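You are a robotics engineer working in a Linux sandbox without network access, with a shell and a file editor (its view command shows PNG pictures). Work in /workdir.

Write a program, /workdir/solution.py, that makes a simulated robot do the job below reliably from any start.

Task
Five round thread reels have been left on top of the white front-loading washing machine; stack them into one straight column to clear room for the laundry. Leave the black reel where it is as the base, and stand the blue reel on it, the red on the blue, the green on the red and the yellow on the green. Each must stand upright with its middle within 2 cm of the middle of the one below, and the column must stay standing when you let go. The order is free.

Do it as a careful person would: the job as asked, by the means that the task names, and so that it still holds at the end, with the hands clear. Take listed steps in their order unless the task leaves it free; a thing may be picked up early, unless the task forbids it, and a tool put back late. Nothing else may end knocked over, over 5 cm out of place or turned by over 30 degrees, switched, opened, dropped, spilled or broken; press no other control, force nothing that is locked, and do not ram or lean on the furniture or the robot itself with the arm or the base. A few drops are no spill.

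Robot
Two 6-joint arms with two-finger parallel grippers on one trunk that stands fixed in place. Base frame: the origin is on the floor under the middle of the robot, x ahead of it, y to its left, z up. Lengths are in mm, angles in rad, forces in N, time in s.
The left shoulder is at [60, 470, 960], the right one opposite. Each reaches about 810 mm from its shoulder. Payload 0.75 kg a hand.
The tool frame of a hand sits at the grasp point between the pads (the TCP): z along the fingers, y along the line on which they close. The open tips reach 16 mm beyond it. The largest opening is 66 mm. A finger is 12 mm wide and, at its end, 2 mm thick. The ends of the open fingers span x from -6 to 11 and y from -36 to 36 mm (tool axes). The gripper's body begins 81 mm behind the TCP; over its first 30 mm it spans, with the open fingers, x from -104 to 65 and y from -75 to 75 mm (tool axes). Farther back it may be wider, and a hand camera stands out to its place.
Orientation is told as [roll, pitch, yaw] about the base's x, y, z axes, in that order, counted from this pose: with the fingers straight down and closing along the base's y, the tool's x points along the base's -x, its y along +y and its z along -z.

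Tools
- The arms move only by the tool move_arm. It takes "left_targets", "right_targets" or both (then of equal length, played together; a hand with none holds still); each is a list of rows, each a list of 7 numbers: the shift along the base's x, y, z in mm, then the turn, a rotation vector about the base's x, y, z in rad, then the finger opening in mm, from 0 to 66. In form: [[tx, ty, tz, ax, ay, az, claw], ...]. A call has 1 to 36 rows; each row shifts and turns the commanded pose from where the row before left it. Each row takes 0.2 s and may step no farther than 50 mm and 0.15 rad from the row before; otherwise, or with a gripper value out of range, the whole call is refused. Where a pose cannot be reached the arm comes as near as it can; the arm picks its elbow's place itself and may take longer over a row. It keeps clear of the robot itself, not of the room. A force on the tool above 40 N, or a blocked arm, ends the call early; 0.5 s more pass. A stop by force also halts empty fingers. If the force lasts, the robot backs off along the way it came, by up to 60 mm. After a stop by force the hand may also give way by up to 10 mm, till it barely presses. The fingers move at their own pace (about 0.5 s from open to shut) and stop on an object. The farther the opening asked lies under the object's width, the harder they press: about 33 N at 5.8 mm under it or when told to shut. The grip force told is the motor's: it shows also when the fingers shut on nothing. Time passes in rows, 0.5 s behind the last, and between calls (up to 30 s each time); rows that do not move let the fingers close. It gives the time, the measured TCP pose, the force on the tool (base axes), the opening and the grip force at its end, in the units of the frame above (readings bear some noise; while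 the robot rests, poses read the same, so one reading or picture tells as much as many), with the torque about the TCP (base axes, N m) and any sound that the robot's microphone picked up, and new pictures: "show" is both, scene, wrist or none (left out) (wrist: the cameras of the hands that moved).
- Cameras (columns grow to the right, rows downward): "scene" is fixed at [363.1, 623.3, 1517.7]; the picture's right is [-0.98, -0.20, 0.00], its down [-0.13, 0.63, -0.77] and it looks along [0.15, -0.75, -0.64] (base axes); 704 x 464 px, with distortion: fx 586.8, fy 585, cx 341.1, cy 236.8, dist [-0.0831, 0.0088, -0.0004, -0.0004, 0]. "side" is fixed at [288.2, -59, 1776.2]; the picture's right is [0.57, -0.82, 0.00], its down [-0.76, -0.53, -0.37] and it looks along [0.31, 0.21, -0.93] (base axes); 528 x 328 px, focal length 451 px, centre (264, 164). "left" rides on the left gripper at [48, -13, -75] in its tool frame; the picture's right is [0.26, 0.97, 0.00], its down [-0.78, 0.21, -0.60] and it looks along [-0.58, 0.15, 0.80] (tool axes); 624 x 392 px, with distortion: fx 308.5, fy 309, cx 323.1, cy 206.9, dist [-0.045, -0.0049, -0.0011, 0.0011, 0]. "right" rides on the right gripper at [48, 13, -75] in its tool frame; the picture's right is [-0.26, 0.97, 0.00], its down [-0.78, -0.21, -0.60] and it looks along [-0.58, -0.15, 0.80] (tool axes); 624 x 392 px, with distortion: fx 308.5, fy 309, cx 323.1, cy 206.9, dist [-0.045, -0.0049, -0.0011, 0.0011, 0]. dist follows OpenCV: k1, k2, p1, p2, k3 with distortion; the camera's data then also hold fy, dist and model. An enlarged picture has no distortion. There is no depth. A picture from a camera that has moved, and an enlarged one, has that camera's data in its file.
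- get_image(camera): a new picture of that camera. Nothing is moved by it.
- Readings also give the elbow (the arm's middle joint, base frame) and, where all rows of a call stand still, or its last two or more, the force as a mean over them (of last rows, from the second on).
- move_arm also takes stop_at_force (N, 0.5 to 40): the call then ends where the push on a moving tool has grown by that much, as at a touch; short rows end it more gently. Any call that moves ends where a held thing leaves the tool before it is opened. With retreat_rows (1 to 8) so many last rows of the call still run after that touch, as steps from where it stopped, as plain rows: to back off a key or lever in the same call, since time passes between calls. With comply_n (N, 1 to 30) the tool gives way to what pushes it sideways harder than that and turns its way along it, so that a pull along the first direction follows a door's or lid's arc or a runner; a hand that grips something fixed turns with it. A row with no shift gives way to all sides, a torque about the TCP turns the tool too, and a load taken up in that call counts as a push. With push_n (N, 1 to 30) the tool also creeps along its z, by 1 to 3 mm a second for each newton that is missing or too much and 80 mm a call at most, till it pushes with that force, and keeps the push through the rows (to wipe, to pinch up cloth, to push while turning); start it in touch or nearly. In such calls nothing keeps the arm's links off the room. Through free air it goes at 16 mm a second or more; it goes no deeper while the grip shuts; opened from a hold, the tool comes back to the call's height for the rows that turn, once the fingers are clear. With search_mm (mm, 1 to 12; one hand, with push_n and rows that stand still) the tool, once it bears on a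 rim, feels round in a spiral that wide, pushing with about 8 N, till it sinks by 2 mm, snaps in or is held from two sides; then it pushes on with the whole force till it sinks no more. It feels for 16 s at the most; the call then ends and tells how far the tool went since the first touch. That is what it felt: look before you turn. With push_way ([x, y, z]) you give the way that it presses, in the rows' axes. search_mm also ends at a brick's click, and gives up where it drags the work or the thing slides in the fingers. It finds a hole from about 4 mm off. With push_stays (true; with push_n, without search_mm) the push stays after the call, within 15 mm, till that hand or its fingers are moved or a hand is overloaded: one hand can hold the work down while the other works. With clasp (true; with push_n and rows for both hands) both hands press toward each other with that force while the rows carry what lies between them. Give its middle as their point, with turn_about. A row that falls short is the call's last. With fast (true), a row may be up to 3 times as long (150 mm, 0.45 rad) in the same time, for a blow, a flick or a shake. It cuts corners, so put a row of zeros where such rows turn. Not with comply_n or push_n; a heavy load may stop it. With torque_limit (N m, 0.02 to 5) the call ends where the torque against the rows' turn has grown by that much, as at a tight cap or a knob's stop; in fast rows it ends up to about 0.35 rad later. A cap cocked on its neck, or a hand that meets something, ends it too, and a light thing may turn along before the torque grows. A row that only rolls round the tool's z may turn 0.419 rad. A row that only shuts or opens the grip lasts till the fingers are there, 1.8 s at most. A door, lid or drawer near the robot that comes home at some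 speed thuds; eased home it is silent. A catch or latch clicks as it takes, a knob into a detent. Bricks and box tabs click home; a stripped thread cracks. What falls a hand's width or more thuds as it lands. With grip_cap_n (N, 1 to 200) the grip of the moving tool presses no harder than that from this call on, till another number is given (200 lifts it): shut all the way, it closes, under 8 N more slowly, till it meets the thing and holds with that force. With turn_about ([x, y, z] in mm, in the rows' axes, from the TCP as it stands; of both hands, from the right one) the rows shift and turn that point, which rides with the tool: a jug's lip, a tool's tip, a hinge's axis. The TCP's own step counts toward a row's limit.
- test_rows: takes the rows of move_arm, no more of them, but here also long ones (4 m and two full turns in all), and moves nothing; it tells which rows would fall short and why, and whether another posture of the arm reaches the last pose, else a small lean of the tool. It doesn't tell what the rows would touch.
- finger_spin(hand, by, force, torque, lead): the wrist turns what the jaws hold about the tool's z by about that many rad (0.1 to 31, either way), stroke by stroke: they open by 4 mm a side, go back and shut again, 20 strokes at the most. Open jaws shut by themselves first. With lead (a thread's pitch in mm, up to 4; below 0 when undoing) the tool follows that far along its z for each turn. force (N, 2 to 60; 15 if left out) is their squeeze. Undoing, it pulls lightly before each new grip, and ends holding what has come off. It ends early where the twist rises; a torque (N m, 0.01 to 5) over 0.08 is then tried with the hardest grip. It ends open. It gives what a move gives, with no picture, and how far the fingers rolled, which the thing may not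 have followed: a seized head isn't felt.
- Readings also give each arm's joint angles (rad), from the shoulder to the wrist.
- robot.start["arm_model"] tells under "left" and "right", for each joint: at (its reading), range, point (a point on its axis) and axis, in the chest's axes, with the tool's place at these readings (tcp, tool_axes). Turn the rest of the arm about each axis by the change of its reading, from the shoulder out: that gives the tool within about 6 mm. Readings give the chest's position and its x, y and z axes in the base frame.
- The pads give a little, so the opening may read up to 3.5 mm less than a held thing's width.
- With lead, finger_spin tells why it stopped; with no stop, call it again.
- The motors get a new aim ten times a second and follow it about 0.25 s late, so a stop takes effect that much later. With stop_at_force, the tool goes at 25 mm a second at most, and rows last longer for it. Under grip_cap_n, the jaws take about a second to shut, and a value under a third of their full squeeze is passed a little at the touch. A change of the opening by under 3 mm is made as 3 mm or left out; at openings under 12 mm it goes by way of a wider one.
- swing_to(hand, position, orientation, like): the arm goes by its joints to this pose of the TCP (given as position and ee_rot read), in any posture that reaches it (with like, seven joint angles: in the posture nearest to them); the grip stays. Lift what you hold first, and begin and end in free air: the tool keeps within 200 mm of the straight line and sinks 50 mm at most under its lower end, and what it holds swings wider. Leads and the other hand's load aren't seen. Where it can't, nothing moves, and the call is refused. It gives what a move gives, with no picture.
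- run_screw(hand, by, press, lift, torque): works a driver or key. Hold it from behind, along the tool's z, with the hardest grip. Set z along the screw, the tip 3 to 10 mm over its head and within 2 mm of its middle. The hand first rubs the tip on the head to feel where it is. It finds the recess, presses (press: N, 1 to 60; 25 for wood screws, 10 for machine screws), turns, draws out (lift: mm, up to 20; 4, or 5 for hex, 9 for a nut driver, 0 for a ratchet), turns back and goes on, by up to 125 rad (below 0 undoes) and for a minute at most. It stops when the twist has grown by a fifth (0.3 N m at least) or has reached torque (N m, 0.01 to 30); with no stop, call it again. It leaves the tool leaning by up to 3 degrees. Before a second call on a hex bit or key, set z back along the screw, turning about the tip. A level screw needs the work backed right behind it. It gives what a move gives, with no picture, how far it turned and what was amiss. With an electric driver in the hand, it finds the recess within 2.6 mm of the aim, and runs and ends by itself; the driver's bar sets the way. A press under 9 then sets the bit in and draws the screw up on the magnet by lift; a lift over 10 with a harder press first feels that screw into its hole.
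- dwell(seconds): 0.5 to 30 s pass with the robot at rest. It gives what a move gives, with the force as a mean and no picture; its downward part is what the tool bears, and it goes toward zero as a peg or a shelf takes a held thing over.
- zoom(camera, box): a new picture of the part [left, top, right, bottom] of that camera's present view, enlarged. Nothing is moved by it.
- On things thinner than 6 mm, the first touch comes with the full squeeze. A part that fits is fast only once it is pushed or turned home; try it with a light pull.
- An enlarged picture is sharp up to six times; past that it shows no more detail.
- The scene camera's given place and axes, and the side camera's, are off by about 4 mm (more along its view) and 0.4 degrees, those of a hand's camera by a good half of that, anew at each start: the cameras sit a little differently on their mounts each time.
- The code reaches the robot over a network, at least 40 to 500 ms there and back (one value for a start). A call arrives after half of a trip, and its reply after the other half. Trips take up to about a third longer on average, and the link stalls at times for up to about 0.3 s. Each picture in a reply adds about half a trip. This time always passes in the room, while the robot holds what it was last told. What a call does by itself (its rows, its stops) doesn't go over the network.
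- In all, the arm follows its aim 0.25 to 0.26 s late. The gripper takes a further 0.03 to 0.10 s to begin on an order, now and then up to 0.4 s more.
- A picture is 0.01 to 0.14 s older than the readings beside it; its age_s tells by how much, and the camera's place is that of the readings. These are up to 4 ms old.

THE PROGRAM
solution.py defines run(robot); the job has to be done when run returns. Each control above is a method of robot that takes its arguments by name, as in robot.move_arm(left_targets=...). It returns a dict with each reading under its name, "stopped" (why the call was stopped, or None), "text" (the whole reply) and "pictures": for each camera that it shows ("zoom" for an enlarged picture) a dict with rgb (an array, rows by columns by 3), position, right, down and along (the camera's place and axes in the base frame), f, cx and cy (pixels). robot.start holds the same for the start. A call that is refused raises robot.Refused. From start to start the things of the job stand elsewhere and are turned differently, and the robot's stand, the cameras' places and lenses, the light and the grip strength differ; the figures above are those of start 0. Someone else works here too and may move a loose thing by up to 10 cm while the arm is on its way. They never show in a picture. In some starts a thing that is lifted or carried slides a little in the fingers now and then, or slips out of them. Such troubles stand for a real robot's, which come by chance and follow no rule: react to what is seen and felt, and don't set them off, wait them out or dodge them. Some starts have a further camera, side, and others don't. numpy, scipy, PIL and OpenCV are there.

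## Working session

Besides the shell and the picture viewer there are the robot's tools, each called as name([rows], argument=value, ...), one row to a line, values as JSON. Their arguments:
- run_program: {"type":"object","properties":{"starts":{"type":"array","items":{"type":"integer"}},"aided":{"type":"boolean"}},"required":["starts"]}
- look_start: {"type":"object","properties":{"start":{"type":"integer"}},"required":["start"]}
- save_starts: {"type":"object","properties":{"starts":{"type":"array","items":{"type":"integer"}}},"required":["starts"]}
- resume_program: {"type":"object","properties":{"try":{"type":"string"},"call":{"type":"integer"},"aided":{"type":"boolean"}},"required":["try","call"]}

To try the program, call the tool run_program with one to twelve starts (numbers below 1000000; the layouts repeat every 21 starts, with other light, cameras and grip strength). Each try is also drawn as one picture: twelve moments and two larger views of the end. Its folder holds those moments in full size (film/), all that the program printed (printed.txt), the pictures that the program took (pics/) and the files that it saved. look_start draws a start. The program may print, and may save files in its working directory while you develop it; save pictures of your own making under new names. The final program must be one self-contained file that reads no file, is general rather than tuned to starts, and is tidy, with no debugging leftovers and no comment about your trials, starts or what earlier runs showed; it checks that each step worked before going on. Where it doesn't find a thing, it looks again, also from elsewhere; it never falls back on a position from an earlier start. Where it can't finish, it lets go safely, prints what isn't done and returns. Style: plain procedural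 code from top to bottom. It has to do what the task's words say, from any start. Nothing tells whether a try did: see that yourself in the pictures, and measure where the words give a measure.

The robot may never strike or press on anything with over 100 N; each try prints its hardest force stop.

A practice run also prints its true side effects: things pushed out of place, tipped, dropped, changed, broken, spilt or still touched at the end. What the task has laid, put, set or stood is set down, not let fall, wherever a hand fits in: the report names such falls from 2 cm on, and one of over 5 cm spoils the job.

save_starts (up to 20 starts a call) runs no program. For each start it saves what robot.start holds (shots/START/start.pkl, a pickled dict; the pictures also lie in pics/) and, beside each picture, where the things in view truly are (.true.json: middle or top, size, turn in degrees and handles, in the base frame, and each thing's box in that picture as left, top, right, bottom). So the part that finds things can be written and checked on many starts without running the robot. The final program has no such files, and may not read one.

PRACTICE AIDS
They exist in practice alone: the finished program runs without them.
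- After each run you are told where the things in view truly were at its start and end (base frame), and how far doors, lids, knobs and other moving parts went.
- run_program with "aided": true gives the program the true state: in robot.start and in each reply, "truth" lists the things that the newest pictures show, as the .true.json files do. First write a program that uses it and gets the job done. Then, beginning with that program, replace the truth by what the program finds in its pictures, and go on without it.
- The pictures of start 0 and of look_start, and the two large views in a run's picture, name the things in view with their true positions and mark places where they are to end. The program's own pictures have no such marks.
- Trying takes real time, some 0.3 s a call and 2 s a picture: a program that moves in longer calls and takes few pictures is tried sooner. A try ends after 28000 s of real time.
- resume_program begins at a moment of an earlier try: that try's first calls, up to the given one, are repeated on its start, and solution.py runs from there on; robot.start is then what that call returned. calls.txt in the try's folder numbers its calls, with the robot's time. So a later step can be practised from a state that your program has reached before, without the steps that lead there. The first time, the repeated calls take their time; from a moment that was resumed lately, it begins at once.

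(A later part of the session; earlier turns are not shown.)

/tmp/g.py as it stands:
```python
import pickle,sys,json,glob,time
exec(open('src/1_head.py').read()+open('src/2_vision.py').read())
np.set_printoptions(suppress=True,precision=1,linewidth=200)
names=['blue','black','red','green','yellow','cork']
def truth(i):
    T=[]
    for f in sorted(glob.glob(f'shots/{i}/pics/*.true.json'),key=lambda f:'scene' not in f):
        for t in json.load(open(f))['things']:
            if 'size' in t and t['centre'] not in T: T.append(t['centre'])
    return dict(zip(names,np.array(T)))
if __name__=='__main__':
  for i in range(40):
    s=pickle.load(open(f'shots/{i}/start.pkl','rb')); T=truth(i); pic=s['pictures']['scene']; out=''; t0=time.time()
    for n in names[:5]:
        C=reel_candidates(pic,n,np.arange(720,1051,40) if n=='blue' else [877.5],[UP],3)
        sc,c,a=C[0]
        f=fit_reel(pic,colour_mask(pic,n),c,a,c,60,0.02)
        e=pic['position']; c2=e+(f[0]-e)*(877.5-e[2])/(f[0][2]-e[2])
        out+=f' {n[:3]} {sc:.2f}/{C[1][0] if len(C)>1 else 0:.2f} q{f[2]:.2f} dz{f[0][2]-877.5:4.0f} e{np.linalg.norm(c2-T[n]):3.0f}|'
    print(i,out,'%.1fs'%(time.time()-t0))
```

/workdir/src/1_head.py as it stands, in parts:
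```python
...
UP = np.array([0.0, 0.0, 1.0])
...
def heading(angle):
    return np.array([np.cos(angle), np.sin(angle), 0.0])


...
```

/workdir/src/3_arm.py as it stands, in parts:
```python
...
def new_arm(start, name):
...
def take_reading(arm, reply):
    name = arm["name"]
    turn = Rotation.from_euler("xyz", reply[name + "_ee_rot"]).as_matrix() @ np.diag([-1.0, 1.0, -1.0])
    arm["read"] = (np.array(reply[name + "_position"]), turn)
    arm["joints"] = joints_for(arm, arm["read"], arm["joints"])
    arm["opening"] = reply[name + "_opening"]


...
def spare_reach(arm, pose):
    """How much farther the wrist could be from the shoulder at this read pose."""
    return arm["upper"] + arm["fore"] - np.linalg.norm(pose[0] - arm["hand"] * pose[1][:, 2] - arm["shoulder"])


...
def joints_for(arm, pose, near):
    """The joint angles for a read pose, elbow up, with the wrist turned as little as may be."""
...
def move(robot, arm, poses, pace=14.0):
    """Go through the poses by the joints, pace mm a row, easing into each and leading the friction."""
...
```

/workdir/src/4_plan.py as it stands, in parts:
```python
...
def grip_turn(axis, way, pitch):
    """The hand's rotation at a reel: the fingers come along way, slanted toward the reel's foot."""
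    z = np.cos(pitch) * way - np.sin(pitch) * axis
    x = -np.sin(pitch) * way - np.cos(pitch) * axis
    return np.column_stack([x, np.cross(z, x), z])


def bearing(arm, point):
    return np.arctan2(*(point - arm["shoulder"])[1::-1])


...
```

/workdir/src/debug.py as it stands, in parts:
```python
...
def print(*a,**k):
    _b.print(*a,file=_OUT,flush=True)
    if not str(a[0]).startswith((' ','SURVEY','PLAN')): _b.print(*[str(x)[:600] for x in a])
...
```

```bash
cd /workdir && grep -v '^      move' runs/008_start20/log.txt | cut -c1-190 | head -150
```

```text
   confirm black #0 q0.72 v1.00 [636. -12. 860.] [642.3 -33.4 882.4]
   confirm blue #1 q0.97 v1.00 [552. 195. 860.] [562.3 166.8 880.3]
   confirm red #2 q0.95 v1.00 [ 582. -111.  900.] [574.7 -97.7 882.2]
   confirm green #3 q0.94 v1.00 [705. 183. 860.] [708.6 157.3 880.9]
   confirm yellow #4 q0.92 v1.00 [693. -96. 900.] [690.  -84.3 883. ]
SURVEY top 854.7 {'black': [642.2, -33.3, 882.2], 'blue': [563.2, 164.3, 882.2], 'red': [574.7, -97.7, 882.2], 'green': [708.9, 155.6, 882.2], 'yellow': [689.8, -83.7, 882.2]} [([528.0, -147
PLAN blue left pitch 50 swing 0 RELAY [570.   45.  882.2] rate 24.0 cpu 4.2
   reg blue 45 True #10 q0.89 v1.00 dshift [-1.2 -9.8  6.6] shift [-1.2 -9.8  6.6] tilt [ 0.6 -2.   0. ]
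   reg blue 14 True #11 q0.83 v1.00 dshift [-0.8  1.6 -0.4] shift [-2.  -8.3  6.2] tilt [ 0.4 -2.2  0. ]
   reg blue 12 True #12 q0.93 v1.00 dshift [ 0.9 -1.9  0.1] shift [ -1.2 -10.2   6.3] tilt [ 0.7 -1.8 -0. ]
   reg blue 8 True #13 q0.93 v1.00 dshift [ 0.  -0.2 -0.4] shift [ -1.1 -10.4   5.9] tilt [ 0.7 -1.7 -0. ]
   reg blue 6 True #14 q0.81 v1.00 dshift [ 0.8 -0.6 -0. ] shift [ -0.3 -11.    5.9] tilt [ 0.3 -2.4  0. ]
   held #15 q0.78 v1.00 [ 2.  -2.6 -0.2] pitch 49.2 roll -0.2 open 30.0
   held #16 q0.64 v1.00 [ 2.6 -2.2  1. ] pitch 48.8 roll -0.2 open 30.0
   held #17 q0.60 v1.00 [ 1.8 -2.7 -0.3] pitch 49.4 roll -0.3 open 30.0
SURVEY top 854.7 {'black': [642.2, -33.3, 882.2], 'blue': [569.5, 46.8, 882.2], 'red': [574.7, -97.7, 882.2], 'green': [708.9, 155.6, 882.2], 'yellow': [689.8, -83.7, 882.2]} [([528.0, -147.
PLAN blue right pitch 35 swing -10 direct [642.2 -33.3 937.2] rate 22.8 cpu 0.3
   reg blue 45 True #23 q0.95 v1.00 dshift [ 3.2 -5.1  6.3] shift [ 3.2 -5.1  6.3] tilt [4.3 2.1 0. ]
   reg blue 14 True #24 q0.96 v1.00 dshift [-1.4  0.1 -0.4] shift [ 1.8 -5.1  5.9] tilt [4.7 1.7 0. ]
   reg blue 12 True #25 q0.85 v1.00 dshift [-0.3  4.9 -0.4] shift [ 1.6 -0.1  5.5] tilt [5.3 2.4 0. ]
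   reg blue 8 True #26 q0.96 v1.00 dshift [0.1 1.7 0.2] shift [1.7 1.6 5.7] tilt [5.3 2.3 0. ]
   reg blue 6 True #27 q0.81 v1.00 dshift [-0.   1.3 -0.4] shift [1.7 2.9 5.3] tilt [ 5.1  2.3 -0. ]
   reg blue 6 True #28 q0.75 v1.00 dshift [0.4 0.  0.1] shift [2.1 2.9 5.4] tilt [ 5.1  2.4 -0. ]
   held #29 q0.68 v1.00 [ 6.8 -1.6  1.3] pitch 31.3 roll -0.6 open 30.8
   held #30 q0.64 v1.00 [ 7.  -2.2  1.3] pitch 31.8 roll -0.0 open 30.6
   reg black 40 True #31 q0.54 v0.66 dshift [ 2.2 -5.2  6.6] shift [ 4.3 -2.3 12. ] tilt [ 4.2  3.  -0. ]
   held #32 q0.69 v1.00 [ 7.  -1.8  1.5] pitch 31.3 roll -0.1 open 30.6
   reg black 14 True #33 q0.69 v0.64 dshift [ 2.2  2.2 10.3] shift [ 6.5 -0.  22.3] tilt [ 3.7  3.5 -0.1]
   held #34 q0.59 v1.00 [ 6.6 -1.7  1.7] pitch 31.1 roll -1.1 open 30.2
   reg black 10 True #35 q0.78 v0.48 dshift [-4.   1.6 -8.7] shift [ 2.5  1.6 13.6] tilt [ 4.3  3.1 -0. ]
   held #36 q0.64 v1.00 [ 7.4 -1.8  2.2] pitch 31.3 roll -1.6 open 30.2
   reg black 7 True #37 q0.82 v0.40 dshift [-0.5  0.5 -6.7] shift [2.  2.1 7. ] tilt [ 4.8  3.1 -0. ]
   held #38 q0.57 v1.00 [ 6.8 -2.4  1.8] pitch 31.0 roll -1.8 open 30.0
   reg black 6 True #39 q0.38 v0.14 dshift [-0.5  0.8 -0.4] shift [1.5 2.9 6.6] tilt [ 4.8  3.  -0. ]
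   FOOT beside 1.3 gap 7.9
   held #40 q0.65 v1.00 [ 6.8 -2.1  1.7] pitch 31.5 roll -1.3 open 30.0
   reg black 5 True #41 q0.79 v0.30 dshift [ 0.5 -0.  -0. ] shift [2.  2.9 6.6] tilt [ 4.9  3.1 -0. ]
   FOOT beside 1.4 gap 3.0
   held #42 q0.58 v1.00 [ 6.7 -2.   1.7] pitch 30.8 roll -1.5 open 30.0
   reg black 5 True #43 q0.81 v0.33 dshift [-0.2 -0.  -0. ] shift [1.8 2.8 6.5] tilt [ 4.9  3.  -0. ]
   FOOT beside 1.2 gap 0.4
SURVEY top 854.7 {'black': [642.5, -33.0, 882.2], 'blue': [644.8, -31.1, 937.2], 'red': [574.7, -97.7, 882.2], 'green': [708.9, 155.6, 882.2], 'yellow': [689.8, -83.7, 882.2]} [([528.0, -147
PLAN red right pitch 50 swing 10 RELAY [570.    0.  882.2] rate 21.1 cpu 3.9
   reg red 45 True #49 q0.89 v1.00 dshift [ 4.6 -7.   0.2] shift [ 6.4 -4.1  6.8] tilt [ 4.2  1.9 -0. ]
   reg red 14 True #50 q0.86 v1.00 dshift [-0.6  0.7 -1.4] shift [ 5.9 -3.4  5.3] tilt [4.2 1.8 0. ]
   reg red 12 True #51 q0.88 v1.00 dshift [-2.1  4.1 -0.4] shift [3.8 0.7 4.9] tilt [ 3.9  2.2 -0. ]
   reg red 8 True #52 q0.86 v1.00 dshift [-0.7  2.2 -0.1] shift [3.1 2.9 4.8] tilt [ 3.7  2.4 -0. ]
   reg red 6 True #53 q0.84 v1.00 dshift [-0.9  1.  -0.3] shift [2.2 3.9 4.5] tilt [ 3.7  2.6 -0. ]
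   reg red 6 True #54 q0.92 v1.00 dshift [ 0.7  0.2 -0.1] shift [2.9 4.1 4.4] tilt [ 3.5  2.8 -0. ]
   held #55 q0.35 v1.00 [-2.4 -2.3  5. ] pitch 36.7 roll -0.8 open 30.4
   held #56 q0.52 v1.00 [-0.8 -0.9  0.1] pitch 49.1 roll -0.9 open 30.4
   held #57 q0.54 v1.00 [-0.9 -1.8  0.7] pitch 47.3 roll -0.6 open 30.4
SURVEY top 854.7 {'black': [642.5, -33.0, 882.2], 'blue': [644.8, -31.1, 937.2], 'red': [570.4, -0.4, 882.2], 'green': [708.9, 155.6, 882.2], 'yellow': [689.9, -83.7, 882.2]} [([528.0, -147.
PLAN red right pitch 30 swing -20 direct [644.8 -31.1 992.2] rate 24.0 cpu 0.4
   reg red 45 True #63 q0.91 v1.00 dshift [ -3.7 -10.1   1.3] shift [-0.8 -6.   5.8] tilt [5.3 1.  0.1]
   reg red 14 True #64 q0.91 v1.00 dshift [-1.1 -0.4 -0.9] shift [-1.9 -6.4  4.9] tilt [5.3 0.5 0.1]
   reg red 12 True #65 q0.90 v1.00 dshift [ 1.8  5.9 -1.8] shift [-0.1 -0.6  3.1] tilt [6.1 0.7 0.1]
   reg red 8 True #66 q0.88 v1.00 dshift [2.  1.6 0.7] shift [2.  1.1 3.8] tilt [5.9 1.  0.1]
   reg red 6 True #67 q0.80 v1.00 dshift [0.7 1.4 0.1] shift [2.7 2.5 4. ] tilt [5.6 1.5 0. ]
   held #68 q0.57 v1.00 [ 0.2 -2.2 -1.5] pitch 32.0 roll -0.0 open 30.0
   held #69 q0.57 v1.00 [-0.4 -2.4 -1.7] pitch 32.6 roll -0.1 open 30.0
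   reg blue 40 True #70 q0.72 v1.00 dshift [ 3.  -5.   7.9] shift [ 5.7 -2.5 11.9] tilt [ 3.7  3.9 -0.1]
   held #71 q0.60 v1.00 [ 0.1 -1.6 -1.7] pitch 30.6 roll 0.1 open 30.0
   reg blue 14 True #72 q0.58 v1.00 dshift [ 4.4  3.7 13.4] shift [10.1  1.2 25.3] tilt [ 0.8  8.2 -0.4]
   held #73 q0.57 v1.00 [-0.3 -1.3 -1.1] pitch 33.8 roll 0.4 open 30.0
   reg blue 10 True #74 q0.75 v0.58 dshift [ -3.7   2.  -13.1] shift [ 6.4  3.2 12.2] tilt [ 2.1  7.6 -0.3]
   held #75 q0.58 v1.00 [ 2.4 -2.   0.2] pitch 33.9 roll -0.0 open 29.8
   reg blue 7 True #76 q0.81 v0.44 dshift [-0.2  0.2 -5.3] shift [6.2 3.5 6.8] tilt [ 2.8  7.5 -0.2]
   held #77 q0.60 v1.00 [ 2.3 -1.7  0.2] pitch 33.4 roll 0.3 open 29.8
   reg blue 6 True #78 q0.82 v0.41 dshift [-0.2  0.3 -1.3] shift [6.  3.8 5.5] tilt [ 2.9  7.3 -0.2]
   FOOT beside 0.9 gap 2.8
   held #79 q0.56 v1.00 [ 2.6 -1.9  0.7] pitch 29.5 roll -0.7 open 29.8
   reg blue 5 True #80 q0.86 v0.45 dshift [-0.2  0.1 -0. ] shift [5.8 3.9 5.5] tilt [ 2.9  7.2 -0.2]
   FOOT beside 2.9 gap -0.7
SURVEY top 854.7 {'black': [642.5, -33.1, 882.2], 'blue': [644.8, -31.1, 937.2], 'red': [643.2, -32.6, 992.2], 'green': [708.9, 155.6, 882.2], 'yellow': [689.9, -83.7, 882.2]} [([528.0, -147
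PLAN green left pitch 40 swing 0 RELAY [570.   45.  882.2] rate 22.1 cpu 3.0
   reg green 45 True #86 q0.85 v1.00 dshift [-6.   3.5  0.6] shift [-6.3 -7.4  6.5] tilt [ 0.6 -3.1  0. ]
   reg green 14 True #87 q0.83 v1.00 dshift [ 0.   0.6 -0.3] shift [-6.3 -6.8  6.2] tilt [ 0.5 -3.3  0. ]
   reg green 12 True #88 q0.90 v1.00 dshift [ 2.9 -4.2  0.7] shift [ -3.4 -11.    6.9] tilt [ 0.7 -2.2 -0. ]
   reg green 8 True #89 q0.88 v1.00 dshift [ 0.7 -0.4  0.1] shift [ -2.7 -11.4   7. ] tilt [ 0.9 -1.6 -0. ]
   reg green 6 True #90 q0.84 v1.00 dshift [ 1.3 -0.3 -0. ] shift [ -1.4 -11.7   7. ] tilt [ 0.8 -1.8 -0. ]
   held #91 q0.52 v1.00 [ 1.7 -2.7 -0.8] pitch 39.3 roll -0.4 open 30.4
   held #92 q0.52 v1.00 [ 1.3 -2.5 -0.2] pitch 37.3 roll 0.2 open 30.4
   held #93 q0.46 v1.00 [ 1.8 -2.3 -0.6] pitch 38.3 roll -0.1 open 30.4
SURVEY top 854.7 {'black': [642.6, -33.1, 882.2], 'blue': [644.8, -31.1, 937.2], 'red': [643.2, -32.6, 992.2], 'green': [570.1, 48.3, 882.2], 'yellow': [689.9, -83.8, 882.2]} [([528.0, -147.
PLAN green right pitch 30 swing -20 direct [ 643.2  -32.6 1047.2] rate 24.0 cpu 0.4
   reg green 45 True #99 q0.92 v1.00 dshift [-5.6 -9.4 -0.1] shift [ 0.2 -5.5  5.4] tilt [5.4 1.4 0.1]
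   reg green 14 True #100 q0.90 v1.00 dshift [ 0.2 -0.4 -0.1] shift [ 0.4 -5.9  5.3] tilt [5.2 1.3 0.1]
   reg green 12 True #101 q0.92 v1.00 dshift [ 0.4  5.  -1.6] shift [ 0.9 -0.9  3.7] tilt [5.9 1.4 0.1]
   reg green 8 True #102 q0.89 v1.00 dshift [1.  2.3 1. ] shift [1.9 1.5 4.7] tilt [5.4 1.9 0.1]
   reg green 6 True #103 q0.78 v1.00 dshift [ 0.8  0.9 -0.1] shift [2.6 2.4 4.6] tilt [5.2 2.4 0.1]
   held #104 q0.47 v1.00 [ 0.8 -2.1  0.1] pitch 33.1 roll -0.3 open 29.8
   held #105 q0.38 v1.00 [ 7.9 -1.3  5.3] pitch 32.3 roll -0.7 open 29.8
   reg red 40 True #106 q0.51 v0.61 dshift [ 2.7 -4.4 18.2] shift [ 5.3 -2.1 22.7] tilt [ 3.6  3.5 -0. ]
   held #107 q0.50 v1.00 [ 7.9 -1.4  5.4] pitch 32.2 roll -0.0 open 29.8
   reg red 14 False #108 q0.33 v0.54 dshift [0. 0. 0.] shift [ 5.3 -2.1 22.7] tilt [ 3.6  3.5 -0. ]
the red reel is not where it was
SURVEY top 854.7 {'black': [642.6, -33.1, 882.2], 'blue': [644.8, -31.1, 937.2], 'red': [643.2, -32.6, 992.2], 'yellow': [689.9, -83.7, 882.2]} [([528.0, -147.0, 870.0], 18.0)]
   held #113 q0.54 v1.00 [ 8.2 -1.6  6.1] pitch 29.3 roll -0.2 open 29.8
   held #114 q0.59 v1.00 [ 8.  -2.1  6.2] pitch 29.4 roll -1.2 open 29.8
SURVEY top 854.7 {'black': [642.5, -33.0, 882.2], 'blue': [644.8, -31.1, 937.2], 'red': [643.2, -32.6, 992.2], 'green': [573.1, 51.3, 882.2], 'yellow': [689.9, -83.7, 882.2]} [([528.0, -147.
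PLAN green right pitch 20 swing -10 direct [ 643.2  -32.6 1047.2] rate 22.3 cpu 0.3
   reg green 45 True #120 q0.90 v1.00 dshift [ 2.8 -5.2  7.5] shift [ 2.8 -5.2  7.5] tilt [4.6 2.2 0. ]
   reg green 14 True #121 q0.93 v1.00 dshift [-0.5 -0.1 -1.2] shift [ 2.4 -5.2  6.3] tilt [4.8 2.  0. ]
!!! call 294 t 640.8 None ["right hand out of reach, approached as far as the arm can: row 25 (row 25: the arm can't take that pose from this posture; short by 5.0 mm and 0.035 rad)"]
!!! call 296 t 645.2 None ["right hand out of reach, approached as far as the arm can: row 11 (row 11: the arm can't take that pose from this posture; short by 8.0 mm and 0.035 rad)"]
   reg green 12 False #122 q0.14 v1.00 dshift [0. 0. 0.] shift [ 2.4 -5.2  6.3] tilt [4.8 2.  0. ]
the green reel is not where it was
!!! call 300 t 655.0 None ["right hand out of reach, approached as far as the arm can: row 1 (row 1: the arm can't take that pose from this posture; short by 19.0 mm and 0.105 rad)"]
SURVEY top 854.7 {'black': [642.6, -33.1, 882.2], 'blue': [644.8, -31.2, 937.2], 'red': [643.2, -32.6, 992.2], 'green': [573.1, 51.3, 882.2], 'yellow': [689.8, -83.7, 882.2]} [([528.0, -147.
PLAN green right pitch 20 swing -10 direct [ 643.2  -32.6 1047.2] rate 22.3 cpu 0.3
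   reg green 45 True #128 q0.88 v0.72 dshift [ 3.7 -2.1  7.9] shift [ 3.7 -2.1  7.9] tilt [4.2 3.  0. ]
   reg green 14 True #129 q0.90 v1.00 dshift [-0.8 -2.5 -2.4] shift [ 2.9 -4.7  5.6] tilt [4.7 2.  0.1]
!!! call 316 t 692.7 None ['right hand out of reach, approached as far as the arm can: row 28 (row 28: joint 4, 6 at its end (1 is at the shoulder); short by 3.0 mm and 0.052 rad)']
!!! call 318 t 701.1 None ['right hand out of reach, approached as far as the arm can: row 30 (row 30: joint 4, 6 at its end (1 is at the shoulder); short by 4.0 mm and 0.035 rad)']
   reg green 12 True #130 q0.87 v0.85 dshift [-4.6  2.2 -1.2] shift [-1.7 -2.5  4.3] tilt [ 3.8  3.5 -0. ]
!!! call 328 t 738.4 None ['right hand out of reach, approached as far as the arm can: row 3 (row 3: joint 2 at its end (1 is at the shoulder); short by 13.0 mm and 0.052 rad)']
!!! call 331 t 750.7 None ['right hand out of reach, approached as far as the arm can: row 3 (row 3: joint 2 at its end (1 is at the shoulder); short by 11.0 mm and 0.052 rad)']
   reg green 8 True #131 q0.59 v0.90 dshift [1.1 1.2 1.1] shift [-0.6 -1.3  5.5] tilt [ 4.1  3.4 -0. ]
!!! call 341 t 803.8 None ['right hand out of reach, approached as far as the arm can: row 3 (row 3: joint 2 at its end (1 is at the shoulder); short by 29.0 mm and 0.14 rad)']
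!!! call 344 t 815.2 None ['right hand out of reach, approached as far as the arm can: row 3 (row 3: joint 2 at its end (1 is at the shoulder); short by 12.0 mm and 0.052 rad)']
!!! call 345 t 816.3 None ['right hand out of reach, approached as far as the arm can: row 1 (row 1: joint 2 at its end (1 is at the shoulder); short by 24.0 mm and 0.105 rad)']
!!! call 350 t 855.9 None ['right hand out of reach, approached as far as the arm can: row 31 (row 31: joint 4, 6 at its end (1 is at the shoulder); short by 8.0 mm and 0.052 rad)']
   reg green 6 True #132 q0.42 v0.96 dshift [-3.3  6.9 -0.5] shift [-3.9  5.6  5. ] tilt [ 3.8  3.7 -0. ]
   reg green 6 True #133 q0.54 v0.74 dshift [-0.5 -0.3  0.4] shift [-4.4  5.3  5.5] tilt [ 3.4  3.7 -0. ]
   reg green 6 True #134 q0.53 v0.73 dshift [ 0.3  0.3 -0.2] shift [-4.1  5.6  5.3] tilt [ 3.3  3.8 -0.1]
the fingers did not close on the green reel
!!! call 374 t 969.2 None ['right hand out of reach, approached as far as the arm can: row 21 (row 21: joint 4 at its end (1 is at the shoulder); short by 26.0 mm and 0.105 rad)']
SURVEY top 854.7 {'black': [642.5, -33.1, 882.2], 'blue': [644.8, -31.1, 937.2], 'red': [643.2, -32.6, 992.2], 'green': [578.7, 44.8, 882.2], 'yellow': [689.9, -83.7, 882.2]} [([528.0, -147.
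PLAN green right pitch 25 swing -20 direct [ 643.2  -32.6 1047.2] rate 23.6 cpu 0.3
!!! call 381 t 984.3 None ["right hand out of reach, approached as far as the arm can: row 33 (row 33: the arm can't take that pose from this posture; short by 5.0 mm and 0.017 rad)"]
   reg green 45 True #140 q0.41 v1.00 dshift [ 3.  -5.6  2.2] shift [-1.1 -0.   7.5] tilt [4.8 2.2 0. ]
!!! call 384 t 988.4 None ['right hand out of reach, approached as far as the arm can: row 4 (row 4: joint 2 at its end (1 is at the shoulder); short by 22.0 mm and 0.122 rad)']
!!! call 385 t 989.5 None ['right hand out of reach, approached as far as the arm can: row 1 (row 1: joint 2 at its end (1 is at the shoulder); short by 26.0 mm and 0.14 rad)']
!!! call 386 t 996.6 None ["right hand out of reach, approached as far as the arm can: row 31 (row 31: the arm can't take that pose from this posture; short by 4.0 mm and 0.017 rad)"]
!!! call 387 t 997.7 None ["right hand out of reach, approached as far as the arm can: row 1 (row 1: the arm can't take that pose from this posture; short by 6.0 mm and 0.017 rad)"]
!!! call 388 t 998.9 None ["right hand out of reach, approached as far as the arm can: row 1 (row 1: the arm can't take that pose from this posture; short by 20.0 mm and 0.14 rad)"]
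!!! call 389 t 1001.2 None ['right hand out of reach, approached as far as the arm can: row 5 (row 5: joint 2 at its end (1 is at the shoulder); short by 22.0 mm and 0.122 rad)']
   reg green 14 False #141 q0.00 v0.00 dshift [0. 0. 0.] shift [-1.1 -0.   7.5] tilt [4.8 2.2 0. ]
the green reel is not where it was
!!! call 391 t 1002.8 None ['right hand out of reach, approached as far as the arm can: row 1 (row 1: joint 2 at its end (1 is at the shoulder); short by 27.0 mm and 0.14 rad)']
!!! call 392 t 1004.6 None ['right hand out of reach, approached as far as the arm can: row 1 (row 1: joint 2 at its end (1 is at the shoulder); short by 46.0 mm and 0.017 rad)']
!!! call 393 t 1006.2 None ['right hand out of reach, approached as far as the arm can: row 3 (row 3: joint 2 at its end (1 is at the shoulder); short by 6.0 mm and 0.0 rad)']
SURVEY top 854.7 {'black': [642.5, -33.0, 882.2], 'blue': [644.8, -31.1, 937.2], 'red': [643.3, -32.7, 992.2], 'green': [578.6, 44.9, 882.2], 'yellow': [689.8, -83.7, 882.2]} [([528.0, -147.
PLAN green right pitch 20 swing 10 direct [ 643.3  -32.7 1047.2] rate 22.3 cpu 0.3
!!! call 400 t 1014.6 None ['right hand out of reach, approached as far as the arm can: row 1 (row 1: joint 2 at its end (1 is at the shoulder); short by 31.0 mm and 0.14 rad)']
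   reg green 45 False #147 q0.16 v0.82 dshift [0. 0. 0.] shift [0. 0. 0.] tilt [0. 0. 0.]
the green reel is not where it was
!!! call 404 t 1025.6 None ['right hand out of reach, approached as far as the arm can: row 2 (row 2: joint 2 at its end (1 is at the shoulder); short by 28.0 mm and 0.087 rad)']
SURVEY top 854.7 {'black': [642.5, -33.0, 882.2], 'blue': [644.8, -31.1, 937.2], 'red': [643.2, -32.6, 992.2], 'green': [578.7, 44.8, 882.2], 'yellow': [689.8, -83.7, 882.2]} [([528.0, -147.
```

```bash
cd /workdir && sed -n 1,75p runs/008_start0/log.txt | cut -c1-200; python3 /tmp/p.py
```

```text
   confirm black #0 q0.88 v1.00 [582.  57. 900.] [589.3  35.3 878.3]
   confirm blue #1 q0.93 v1.00 [522. 210. 860.] [516.7 224.  881.3]
   confirm red #2 q0.97 v1.00 [513. -24. 940.] [527.8 -90.  879.8]
   confirm green #3 q0.92 v1.00 [645. 216. 860.] [636.7 227.7 881.3]
   confirm yellow #4 q0.79 v1.00 [ 645. -105.  900.] [ 652.3 -125.1  882. ]
SURVEY top 853.8 {'black': [588.3, 38.0, 881.3], 'blue': [516.7, 223.9, 881.3], 'red': [527.4, -88.3, 881.3], 'green': [636.7, 227.7, 881.3], 'yellow': [652.9, -126.7, 881.3]} [([477.0, -150.0, 869.0]
PLAN blue left pitch 45 swing -20 direct [588.3  38.  936.3] rate 24.0 cpu 0.3
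      move l 1 by [140.8 124.2 -94.3] err [-2.1  1.4 -0.2] [-0.9  0.7 -0.6] lead [-15.   0.  -3.  31. -25. -33.] band [ 7. 40. 14.  7.] q [ 1.9 -0.8  0.6  1.2] F 15 t 16.2
   reg blue 45 True #10 q0.92 v1.00 dshift [-11.6   5.2   2.1] shift [-11.6   5.2   2.1] tilt [ 3.3 -2.9  0. ]
      move l 1 by [13.8 -6.6 -1.9] err [-0.6  0.4 -6.5] [ 0.9  0.8 -0.1] lead [-11.   8.  -2.  10. -25. -19.] band [ 7. 33. 13.  8.] q [ 1.9 -0.8  0.7  1.1] F 14 t 18.2
      move l 1 by [ 0.6 -0.4  6.5] err [-0.5  0.   1.3] [-0.5  0.2  0.3] lead [-14.   7.  -2.  15. -29. -15.] band [ 7. 31. 13.  8.] q [ 1.9 -0.8  0.7  1.2] F 15 t 19.5
   reg blue 14 True #11 q0.92 v1.00 dshift [ 0.5  0.7 -0.1] shift [-11.1   5.9   2. ] tilt [ 3.3 -2.6 -0. ]
      move l 1 by [ 37.6 -43.  -51.2] err [-1.9 -1.1 -2.2] [ 0.1  0.2 -0.1] lead [-10.   8.  -8.  18. -27. -18.] band [ 7. 31. 13.  8.] q [ 1.8 -1.1  0.5  1.4] F 14 t 23.5
   reg blue 12 True #12 q0.93 v1.00 dshift [ 1.  -1.8 -0.5] shift [-10.1   4.1   1.5] tilt [ 3.6 -2.4 -0. ]
      move l 1 by [ 19.7 -18.2 -25.6] err [ 1.  -0.4  0. ] [ 0.4  0.4 -0.1] lead [ -9.  11.   5. -22. -33.  22.] band [ 7. 31. 13.  8.] q [ 1.7 -1.2  0.5  1.4] F 14 t 26.4
   reg blue 8 True #13 q0.94 v1.00 dshift [ 1.  -0.2 -0.1] shift [-9.1  3.9  1.4] tilt [ 3.9 -2.1 -0. ]
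      move l 1 by [  9.8 -12.6 -17.6] err [-1.3  0.8 -1. ] [ 0.2 -0.1  0.4] lead [ -6.   8.  -4. -16. -23.  18.] band [ 7. 31. 13.  8.] q [ 1.7 -1.3  0.4  1.6] F 14 t 28.5
      move l 1 by [ 1.3 -0.8  1. ] err [ 0.7 -0.1 -0.1] [-0.1 -0.2  0. ] lead [ -6.   9.  -4.  -4. -21.   5.] band [ 7. 31. 13.  9.] q [ 1.7 -1.3  0.4  1.6] F 16 t 30.0
   reg blue 6 True #14 q0.88 v1.00 dshift [-0.1  0.3 -0. ] shift [-9.2  4.2  1.3] tilt [ 4.1 -2.  -0. ]
      move l 2 by [-31.8  34.   81.6] err [ 2.  -1.1  2. ] [-0.6 -0.5 -0.1] lead [ -8.  11.  -1.  23. -20. -19.] band [ 7. 31. 13.  9.] q [ 1.8 -1.   0.5  1.3] F 17 t 37.5
   held #15 q0.61 v1.00 [ 1.1  3.4 -1.6] pitch 43.7 roll 0.5 open 29.8
      move l 1 by [  22.1 -159.6   33.2] err [-1.1 -2.6 -1.3] [-0.6 -0.4 -0.9] lead [ -8.  12. -12.  62.   1. -63.] band [ 7. 31. 13.  9.] q [ 1.3 -0.2  0.4  0.1] F 18 t 41.8
   held #16 q0.51 v1.00 [ 0.8  3.1 -1.3] pitch 43.7 roll 0.6 open 29.8
   reg black 40 True #17 q0.89 v0.64 dshift [ 0.8 -7.2  8.5] shift [-8.4 -2.9  9.8] tilt [ 3.7 -2.2 -0. ]
      move l 1 by [ 0.1 10.1 -7.4] err [ 1.9 -0.5 -1.3] [-0.   0.1  0.3] lead [ -8.  19.  -6.  55.   1. -51.] band [ 7. 31. 18.  9.] q [ 1.3 -0.1  0.4  0.1] F 20 t 43.9
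   held #18 q0.58 v1.00 [ 0.9  3.  -1.6] pitch 43.8 roll 0.6 open 29.8
   reg black 14 True #19 q0.87 v0.78 dshift [-2.1  0.5 -1.3] shift [-10.4  -2.5   8.5] tilt [ 3.2 -3.   0. ]
      move l 1 by [ 50.8 -41.1 -25. ] err [-1.3  1.8  0.5] [ 0.2 -0.   0.5] lead [ -8.  14. -16.  36.   3. -30.] band [ 7. 36. 20.  9.] q [ 1.  -0.1  0.5  0.1] F 15 t 51.3
   held #20 q0.60 v1.00 [ 0.7  3.1 -1. ] pitch 42.3 roll 1.1 open 29.8
   reg black 10 True #21 q0.87 v0.47 dshift [ 2.2  2.7 -1.6] shift [-8.2  0.3  6.9] tilt [ 3.1 -3.   0. ]
      move l 1 by [ 16.4 -18.8 -16.5] err [ 0.  -2.2  3.9] [-0.1 -0.5 -0.1] lead [ -5.  13.  -9.  27.   3. -24.] band [ 5. 36. 20.  9.] q [ 0.9 -0.1  0.5  0.1] F 5 t 55.9
   held #22 q0.59 v1.00 [ 1.4  2.8 -1.5] pitch 43.6 roll 0.4 open 29.6
   reg black 7 True #23 q0.76 v0.34 dshift [-0.2  0.5  0.1] shift [-8.4  0.8  7.1] tilt [ 2.9 -2.9  0. ]
      move l 1 by [ 10.2  -6.3 -12.3] err [-1.3  0.5 -4.3] [ 0.4  0.7 -0.1] lead [ -6.  17. -10.  32.  -5. -27.] band [ 5. 36. 20.  9.] q [ 0.8 -0.1  0.6  0.1] F 18 t 60.1
      move l 1 by [ 1.3 -0.5  4.3] err [ 1.7 -1.1  1.3] [-0.3 -0.5 -0.1] lead [ -6.  20.  -5.  34.   3. -31.] band [ 5. 36. 20.  9.] q [ 0.8 -0.1  0.6  0.1] F 5 t 61.5
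      move l 1 by [-1.7  1.1 -1.3] err [-1.1  0.7 -4.3] [ 0.3  0.4 -0.1] lead [ -6.  22.  -9.  38.   2. -37.] band [ 5. 36. 16.  9.] q [ 0.8 -0.1  0.6  0.1] F 21 t 63.4
      move l 1 by [ 1.1 -0.7  4.3] err [ 1.   0.6 -0.9] [-0.1 -0.2  0.3] lead [ -6.  23. -13.  32.   9. -31.] band [ 5. 36. 16.  9.] q [ 0.8 -0.1  0.6  0. ] F 9 t 64.7
   held #24 q0.58 v1.00 [ 0.9  3.  -1.7] pitch 43.2 roll 0.5 open 29.6
   reg black 6 True #25 q0.71 v0.40 dshift [-0.6  1.3  0.2] shift [-9.   2.   7.3] tilt [ 2.7 -2.8  0. ]
   FOOT beside 2.0 gap 7.7
      move l 1 by [ 0.   0.  -4.7] err [-1.   0.2  1. ] [0. 0. 0.] lead [ -6.  18. -17.  31.  10. -29.] band [ 5. 36. 13.  9.] q [ 0.8 -0.1  0.6  0.1] F 8 t 67.3
   held #26 q0.62 v1.00 [ 1.   3.1 -1.5] pitch 43.0 roll 0.6 open 29.6
   reg black 5 True #27 q0.68 v0.46 dshift [-0.8  0.4  0.5] shift [-9.8  2.5  7.8] tilt [ 2.7 -2.8  0. ]
   FOOT beside 2.9 gap 4.3
      move l 1 by [ 0.   0.  -4.8] err [0.  0.1 1.9] [-0.1 -0.1  0.1] lead [ -6.  14. -18.  30.  11. -27.] band [ 5. 36. 13.  9.] q [ 0.8 -0.1  0.6  0.1] F 14 t 70.0
   held #28 q0.58 v1.00 [ 1.3  3.  -1.7] pitch 43.4 roll 0.4 open 29.6
   reg black 5 True #29 q0.75 v0.50 dshift [ 0.8 -0.3 -0.7] shift [-9.   2.1  7. ] tilt [ 2.7 -2.8  0. ]
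   FOOT beside 2.3 gap 0.6
      move l 1 by [-10.8   8.9  55. ] err [-0.3  0.  -7.5] [ 0.6  0.7 -0.1] lead [ -6.  22. -14.  31.   3. -31.] band [ 5. 43. 13.  9.] q [ 0.8 -0.1  0.7  0. ] F 2 t 76.2
      move l 1 by [-277.7  132.6   96. ] err [ 3.1  2.7 13.1] [-0.5 -2.7  1.3] lead [-1.  1.  2.  0.  1. -2.] band [ 5. 43. 13.  8.] q [ 1.2  0.   1.6 -0.9] F 19 t 85.8
SURVEY top 853.8 {'black': [588.5, 37.8, 881.3], 'blue': [589.5, 40.1, 936.3], 'red': [527.4, -88.3, 881.3], 'green': [636.7, 227.7, 881.3], 'yellow': [652.9, -126.6, 881.3]} [([477.0, -150.0, 869.0],
PLAN red left pitch 35 swing 0 direct [589.5  40.1 991.3] rate 20.8 cpu 0.4
      move l 1 by [ 159.8 -190.8 -114.5] err [ 0.3 -2.   6.7] [-0.6 -0.3 -0.1] lead [ -4.  18.  -4.  32.   0. -29.] band [ 5. 43. 13.  8.] q [ 1.  -0.1  0.6  0.1] F 7 t 98.2
   reg red 45 True #35 q0.93 v1.00 dshift [-3.2 -0.4 -0.9] shift [-12.1   1.8   6.2] tilt [ 2.1 -3.9  0.1]
      move l 1 by [ 2.9  2.4 -5.8] err [-0.4  1.4 -0.7] [ 0.  -0.1  0.1] lead [ -5.  13. -15.  30.   7. -28.] band [ 5. 43. 13.  8.] q [ 1.  -0.1  0.6  0.1] F 7 t 101.0
   reg red 14 True #36 q0.88 v1.00 dshift [-0.   0.6 -0.9] shift [-12.2   2.4   5.3] tilt [ 1.9 -4.1  0.1]
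      move l 1 by [ 32.1 -39.9 -57.1] err [-2.  -2.  -1.4] [ 0.1  0.4 -0.7] lead [ -4.  18.  -9.  64.  -4. -64.] band [ 5. 43. 13.  8.] q [ 1.  -0.3  0.3  0.3] F 6 t 106.9
   reg red 12 True #37 q0.91 v1.00 dshift [-2.3 -0.5  1.1] shift [-14.5   1.9   6.4] tilt [ 2.1 -4.   0.1]
      move l 1 by [ 25.4 -22.6 -22.6] err [ 0.6  1.4 -4.1] [0.3 0.2 0.3] lead [ -5.  22. -10.  48.  -4. -47.] band [ 5. 43. 13.  8.] q [ 0.8 -0.2  0.3  0.2] F 15 t 114.4
   reg red 8 True #38 q0.93 v1.00 dshift [ 1.2  0.5 -0.2] shift [-13.3   2.5   6.1] tilt [ 2.3 -3.6  0. ]
      move l 1 by [ 11.3 -17.7 -10. ] err [ 0.   1.3 -1.1] [ 0.1 -0.1  0. ] lead [ -6.  19. -20.  50.   2. -52.] band [ 5. 43. 13.  8.] q [ 0.6 -0.2  0.4  0.1] F 22 t 120.3
   reg red 6 True #39 q0.78 v1.00 dshift [ 1.3 -0.3 -0.1] shift [-11.9   2.2   6. ] tilt [ 2.5 -3.6  0. ]
      move l 2 by [-35.4  41.1  72.5] err [ 1.7 -1.9 -0.1] [-0.2  0.2 -0.1] lead [ -7.  26.  -6.  61.  -6. -60.] band [ 5. 49. 20.  8.] q [ 1.  -0.2  0.3  0.2] F 20 t 135.8
   held #40 q0.65 v1.00 [ 1.1  2.8 -0.3] pitch 31.3 roll 0.8 open 29.6
      move l 1 by [ 15.8 149.8  80.1] err [-0.4  0.6  9.5] [-0.6 -1.1  0.4] lead [ -4.  10.  -9.  37.   2. -35.] band [ 5. 49. 20.  8.] q [ 1.3 -0.1  0.4  0.1] F 19 t 142.5
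   held #41 q0.70 v1.00 [5.8 3.3 0.1] pitch 38.6 roll 0.4 open 29.6
   reg blue 40 True #42 q0.80 v0.64 dshift [-2.3 -1.   2.9] shift [-14.2   1.2   8.9] tilt [ 2.4 -3.9  0. ]
      move l 1 by [ 4.4 -1.7 -6.5] err [ 1.2  0.  -6.7] [0.3 0.7 0.2] lead [ -5.  18.  -7.  38.  -0. -33.] band [ 5. 42. 18.  8.] q [ 1.3 -0.1  0.5  0.1] F 20 t 144.7
      move l 1 by [-1.2 -0.   6.7] err [-0.4 -0.4 -0. ] [ 0.1 -0.1 -0.2] lead [ -5.  18.  -7.  40.  -0. -39.] band [ 5. 41. 18.  8.] q [ 1.3 -0.1  0.5  0.1] F 13 t 146.0
   held #43 q0.62 v1.00 [5.3 2.9 0.2] pitch 38.4 roll 0.6 open 29.6
   reg blue 14 True #44 q0.58 v0.69 dshift [ 2.  -1.2  2.6] shift [-12.2   0.   11.5] tilt [ 3. -4.  0.]
      move l 1 by [ 48.8 -38.8 -17.6] err [2.5 0.3 0.2] [ 0.  -0.3  0.5] lead [ -5.  22.  -1.  22.   1. -21.] band [ 5. 38. 13.  8.] q [ 1.  -0.1  0.5  0.1] F 4 t 153.8
   held #45 q0.68 v1.00 [5.7 2.8 0.2] pitch 38.3 roll 0.5 open 29.6
   reg blue 10 True #46 q0.89 v0.38 dshift [ 1.8  2.9 -3.6] shift [-10.4   2.9   7.9] tilt [ 2.5 -3.9  0. ]
      move l 1 by [ 13.8 -17.7 -10.4] err [-0.9 -0.5  0.1] [ 0.1  0.2 -0.1] lead [ -4.  22.   1.  24.  -5. -21.] band [ 5. 38. 13.  8.] q [ 0.8 -0.1  0.6  0. ] F 8 t 159.6
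[-0.87, 1.281, 1.219, -0.0, 1.647, -0.868] [0.869, 0.094, 0.0, 1.415, 0.0, 1.646, 0.867] [-0. -0.  0.] 4.891920202254596e-16 305.82051925925447 300.0417804239936 199.71725013127934
[1.051, 1.087, 0.85, -0.001, 1.819, 1.05] [1.051, 0.288, 0.0, 1.047, 0.0, 1.819, 1.049] [-0.  0.  0.] 5.204170427930421e-16 305.85055174055185 299.98548298209363 199.71514714713052
0  b:l p45 s-20 r24 | r:l p35 s-0 r20 | g:l p35 s-20 r24 | y:r p20 s10 r24 | 1s
1  b:l p45 s-20 r24 | r:l p35 s10 r22 | g:l p35 s-20 r24 | y:r p35 s-0 r21 ->[570. -45.] y:l p30 s20 r22 | 5s
2  b:l p45 s-20 r24 | r:l p45 s-0 r23 | g:l p45 s-10 r24 | y:r p40 s0 r23 ->[525. -15.] y:l p35 s20 r24 | 5s
3  b:l p45 s-20 r24 | r:r p45 s20 r15 | g:l p45 s-20 r24 | y:r p20 s10 r24 | 1s
4  b:l p45 s-20 r24 | r:r p40 s-40 r24 | g:l p45 s-10 r24 | y:r p25 s-10 r24 | 2s
5  b:r p45 s20 r24 | r:r p45 s-20 r24 | g:l p20 s10 r24 | y:r p50 s-0 r24 | 2s
6  b:r p40 s-10 r24 | r:r p35 s-20 r24 | g:l p25 s-20 r24 | y:r p20 s-20 r24 | 1s
7  b:l p35 s-20 r24 | r:r p35 s-50 r24 | g:l p25 s-20 r24 | y:r p20 s10 r24 | 1s
8  b:r p40 s0 r24 | r:r p45 s-20 r24 | g:l p20 s-20 r24 | y:r p30 s-20 r24 | 1s
9  b:r p40 s0 r23 | r:r p45 s-20 r24 | g:l p45 s0 r24 ->[540.  45.] g:r p45 s0 r23 | y:r p40 s10 r24 | 6s
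10  b:l p45 s-20 r24 | r:l p35 s0 r18 | g:l p45 s-40 r16 | y:r p45 s-0 r24 ->[555. -45.] y:l p40 s0 r24 | 6s
11  b:l p45 s-20 r24 | r:l p45 s-0 r24 | g:l p45 s0 r24 | y:r p35 s-20 r24 ->[510. 105.] y:l p35 s-20 r24 | 6s
12  b:l p45 s-20 r24 | r:r p55 s10 r24 ->[525. -15.] r:l p45 s10 r24 | g:l p40 s-20 r24 | y:r p45 s0 r24 ->[525. -15.] y:l p35 s20 r24 | 12s
13  b:r p35 s10 r19 | r:r p55 s20 r24 | g:l p45 s0 r24 ->[525.   0.] g:r p45 s0 r24 | y:r p45 s10 r24 | 7s
14  b:l p50 s0 r24 ->[540.   0.] b:r p45 s0 r24 | r:r p55 s10 r23 | g:l p45 s0 r24 ->[540.   0.] g:r p45 s-10 r24 | y:r p20 s40 r18 | 15s
15  b:r p45 s-0 r24 | r:r p45 s-60 r24 | g:l p45 s0 r24 ->[540.   0.] g:r p40 s-10 r24 | y:r p35 s-20 r24 | 6s
16  b:r p45 s0 r24 | r:r p45 s-20 r24 | g:r p35 s-10 r21 | y:r p45 s20 r24 | 2s
17  b:l p50 s0 r24 | r:l p35 s0 r21 | g:l p40 s-10 r24 | y:r p45 s0 r24 ->[540. -45.] y:l p35 s20 r24 | 7s
18  b:r p45 s0 r24 | r:r p45 s-50 r24 | g:l p35 s-20 r24 | y:r p35 s-20 r24 | 2s
19  b:l p45 s-20 r24 | r:r p35 s-20 r23 | g:l p35 s-20 r24 | y:r p25 s-20 r24 | 1s
20  b:l p20 s0 r24 | r:r p50 s10 r21 ->[570.   0.] r:r p30 s-20 r24 | g:l p40 s-0 r22 ->[570.  45.] g:r p25 s-20 r24 | y:r p20 s20 r16 | 11s
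```

```bash
cd /workdir && python3 - <<'E'
import pickle,numpy as np
for i in range(0,8):
    s=pickle.load(open(f'shots/{i}/start.pkl','rb'))
    print(i,s['left_position'],s['left_ee_rot'],s['right_position'],s['right_ee_rot'],list(s['pictures']))
print(s['arm_model']['left']['range'])
print([i for i in range(40) if 'side' not in pickle.load(open(f'shots/{i}/start.pkl','rb'))['pictures']])
E
cat > build.sh <<'E'
#!/bin/sh
cd /workdir; cat src/1_head.py src/2_vision.py src/3_arm.py src/4_plan.py src/5_job.py > solution.py
[ -n "$2" ] && cat "$2" >> solution.py
[ "$1" = debug ] && cat src/debug.py >> solution.py
python3 -c "import ast;ast.parse(open('/workdir/solution.py').read())"
E
mkdir -p exp; cp -r src exp/src_run008
cat > exp/swing.py <<'E'

def run(robot):
    rng=np.random.default_rng(1)
    for name in ("left","right"):
        arm=new_arm(robot.start,name)
        r=robot.swing_to(hand=name,position=robot.start[name+"_position"],orientation=[0,0,0],like=robot.start[name+"_joint angles"])
        print(robot.start[name+"_position"],[l for l in r["text"].split("\n") if not l.startswith(("chest","right" if name=="left" else "left"))])
        take_reading(arm,r)
        arm["home"]=arm["aim"]=(np.array(robot.start[name+"_position"]),np.diag([-1.,1,-1]))
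        b=bearing(arm,np.array([560,0,0]))
        for k in range(14):
            while True:
                p=arm["shoulder"]+heading(b+rng.uniform(-.12,.12))*rng.uniform(560,740); p[2]=rng.uniform(990,1100)
                pose=(p,grip_turn(UP,heading(b+rng.uniform(-.5,.5)),rng.uniform(.4,.85)))
                q=joints_for(arm,pose,np.zeros(6))
                if spare_reach(arm,pose)>10 and q[4]>0.35 and p[0]<660: break
            move(robot,arm,[pose],20.)
            for j in range(4):
                d=rng.normal(size=3)*5
                if spare_reach(arm,(p+d,pose[1]))>7: move(robot,arm,[(p+d,pose[1])],8.)
        move(robot,arm,[arm["home"]],20.)
        r=robot.swing_to(hand=name,position=robot.start[name+"_position"],orientation=[0,0,0],like=robot.start[name+"_joint angles"])
        print(r["t"],r[name+"_position"],r[name+"_ee_rot"])
E
./build.sh debug exp/swing.py
```

```text
0 [307.6, 176.3, 1072.1] [0.01, 0.009, -0.002] [274.3, -95.5, 1101.2] [-0.011, 0.005, 0.001] ['scene', 'right', 'left', 'side']
1 [305.5, 179.9, 1126.7] [0.01, 0.009, 0.0] [276.3, -89.3, 1071.6] [-0.011, 0.005, 0.002] ['scene', 'right', 'left', 'side']
2 [298.1, 746.7, 1061.0] [-0.026, 0.023, 0.002] [273.6, -95.9, 1072.3] [-0.009, 0.002, 0.0] ['scene', 'right', 'left', 'side']
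3 [275.7, 90.7, 1080.0] [0.009, 0.005, -0.002] [308.3, -174.3, 1118.0] [-0.01, 0.007, 0.002] ['scene', 'right', 'left', 'side']
4 [324.8, 721.4, 1068.8] [-0.027, 0.028, 0.0] [274.3, -95.4, 1080.1] [-0.01, 0.005, 0.002] ['scene', 'right', 'left', 'side']
5 [283.6, 62.2, 1079.3] [0.012, 0.005, -0.002] [260.0, -129.1, 1080.2] [-0.01, 0.005, 0.0] ['scene', 'right', 'left', 'side']
6 [263.8, 121.3, 1080.0] [0.01, 0.007, 0.0] [315.0, -162.5, 1081.2] [-0.007, 0.005, 0.002] ['scene', 'right', 'left', 'side']
7 [315.6, 161.6, 1072.2] [0.009, 0.009, 0.0] [273.1, -96.5, 1095.5] [-0.007, 0.007, 0.001] ['scene', 'right', 'left', 'side']
[[-3.05433, 3.05433], [-1.81514, 1.22173], [0.0, 0.0], [0.03491, 3.10669], [-3.05433, 3.05433], [-1.8326, 2.19911], [-3.05433, 3.05433]]
[]
```

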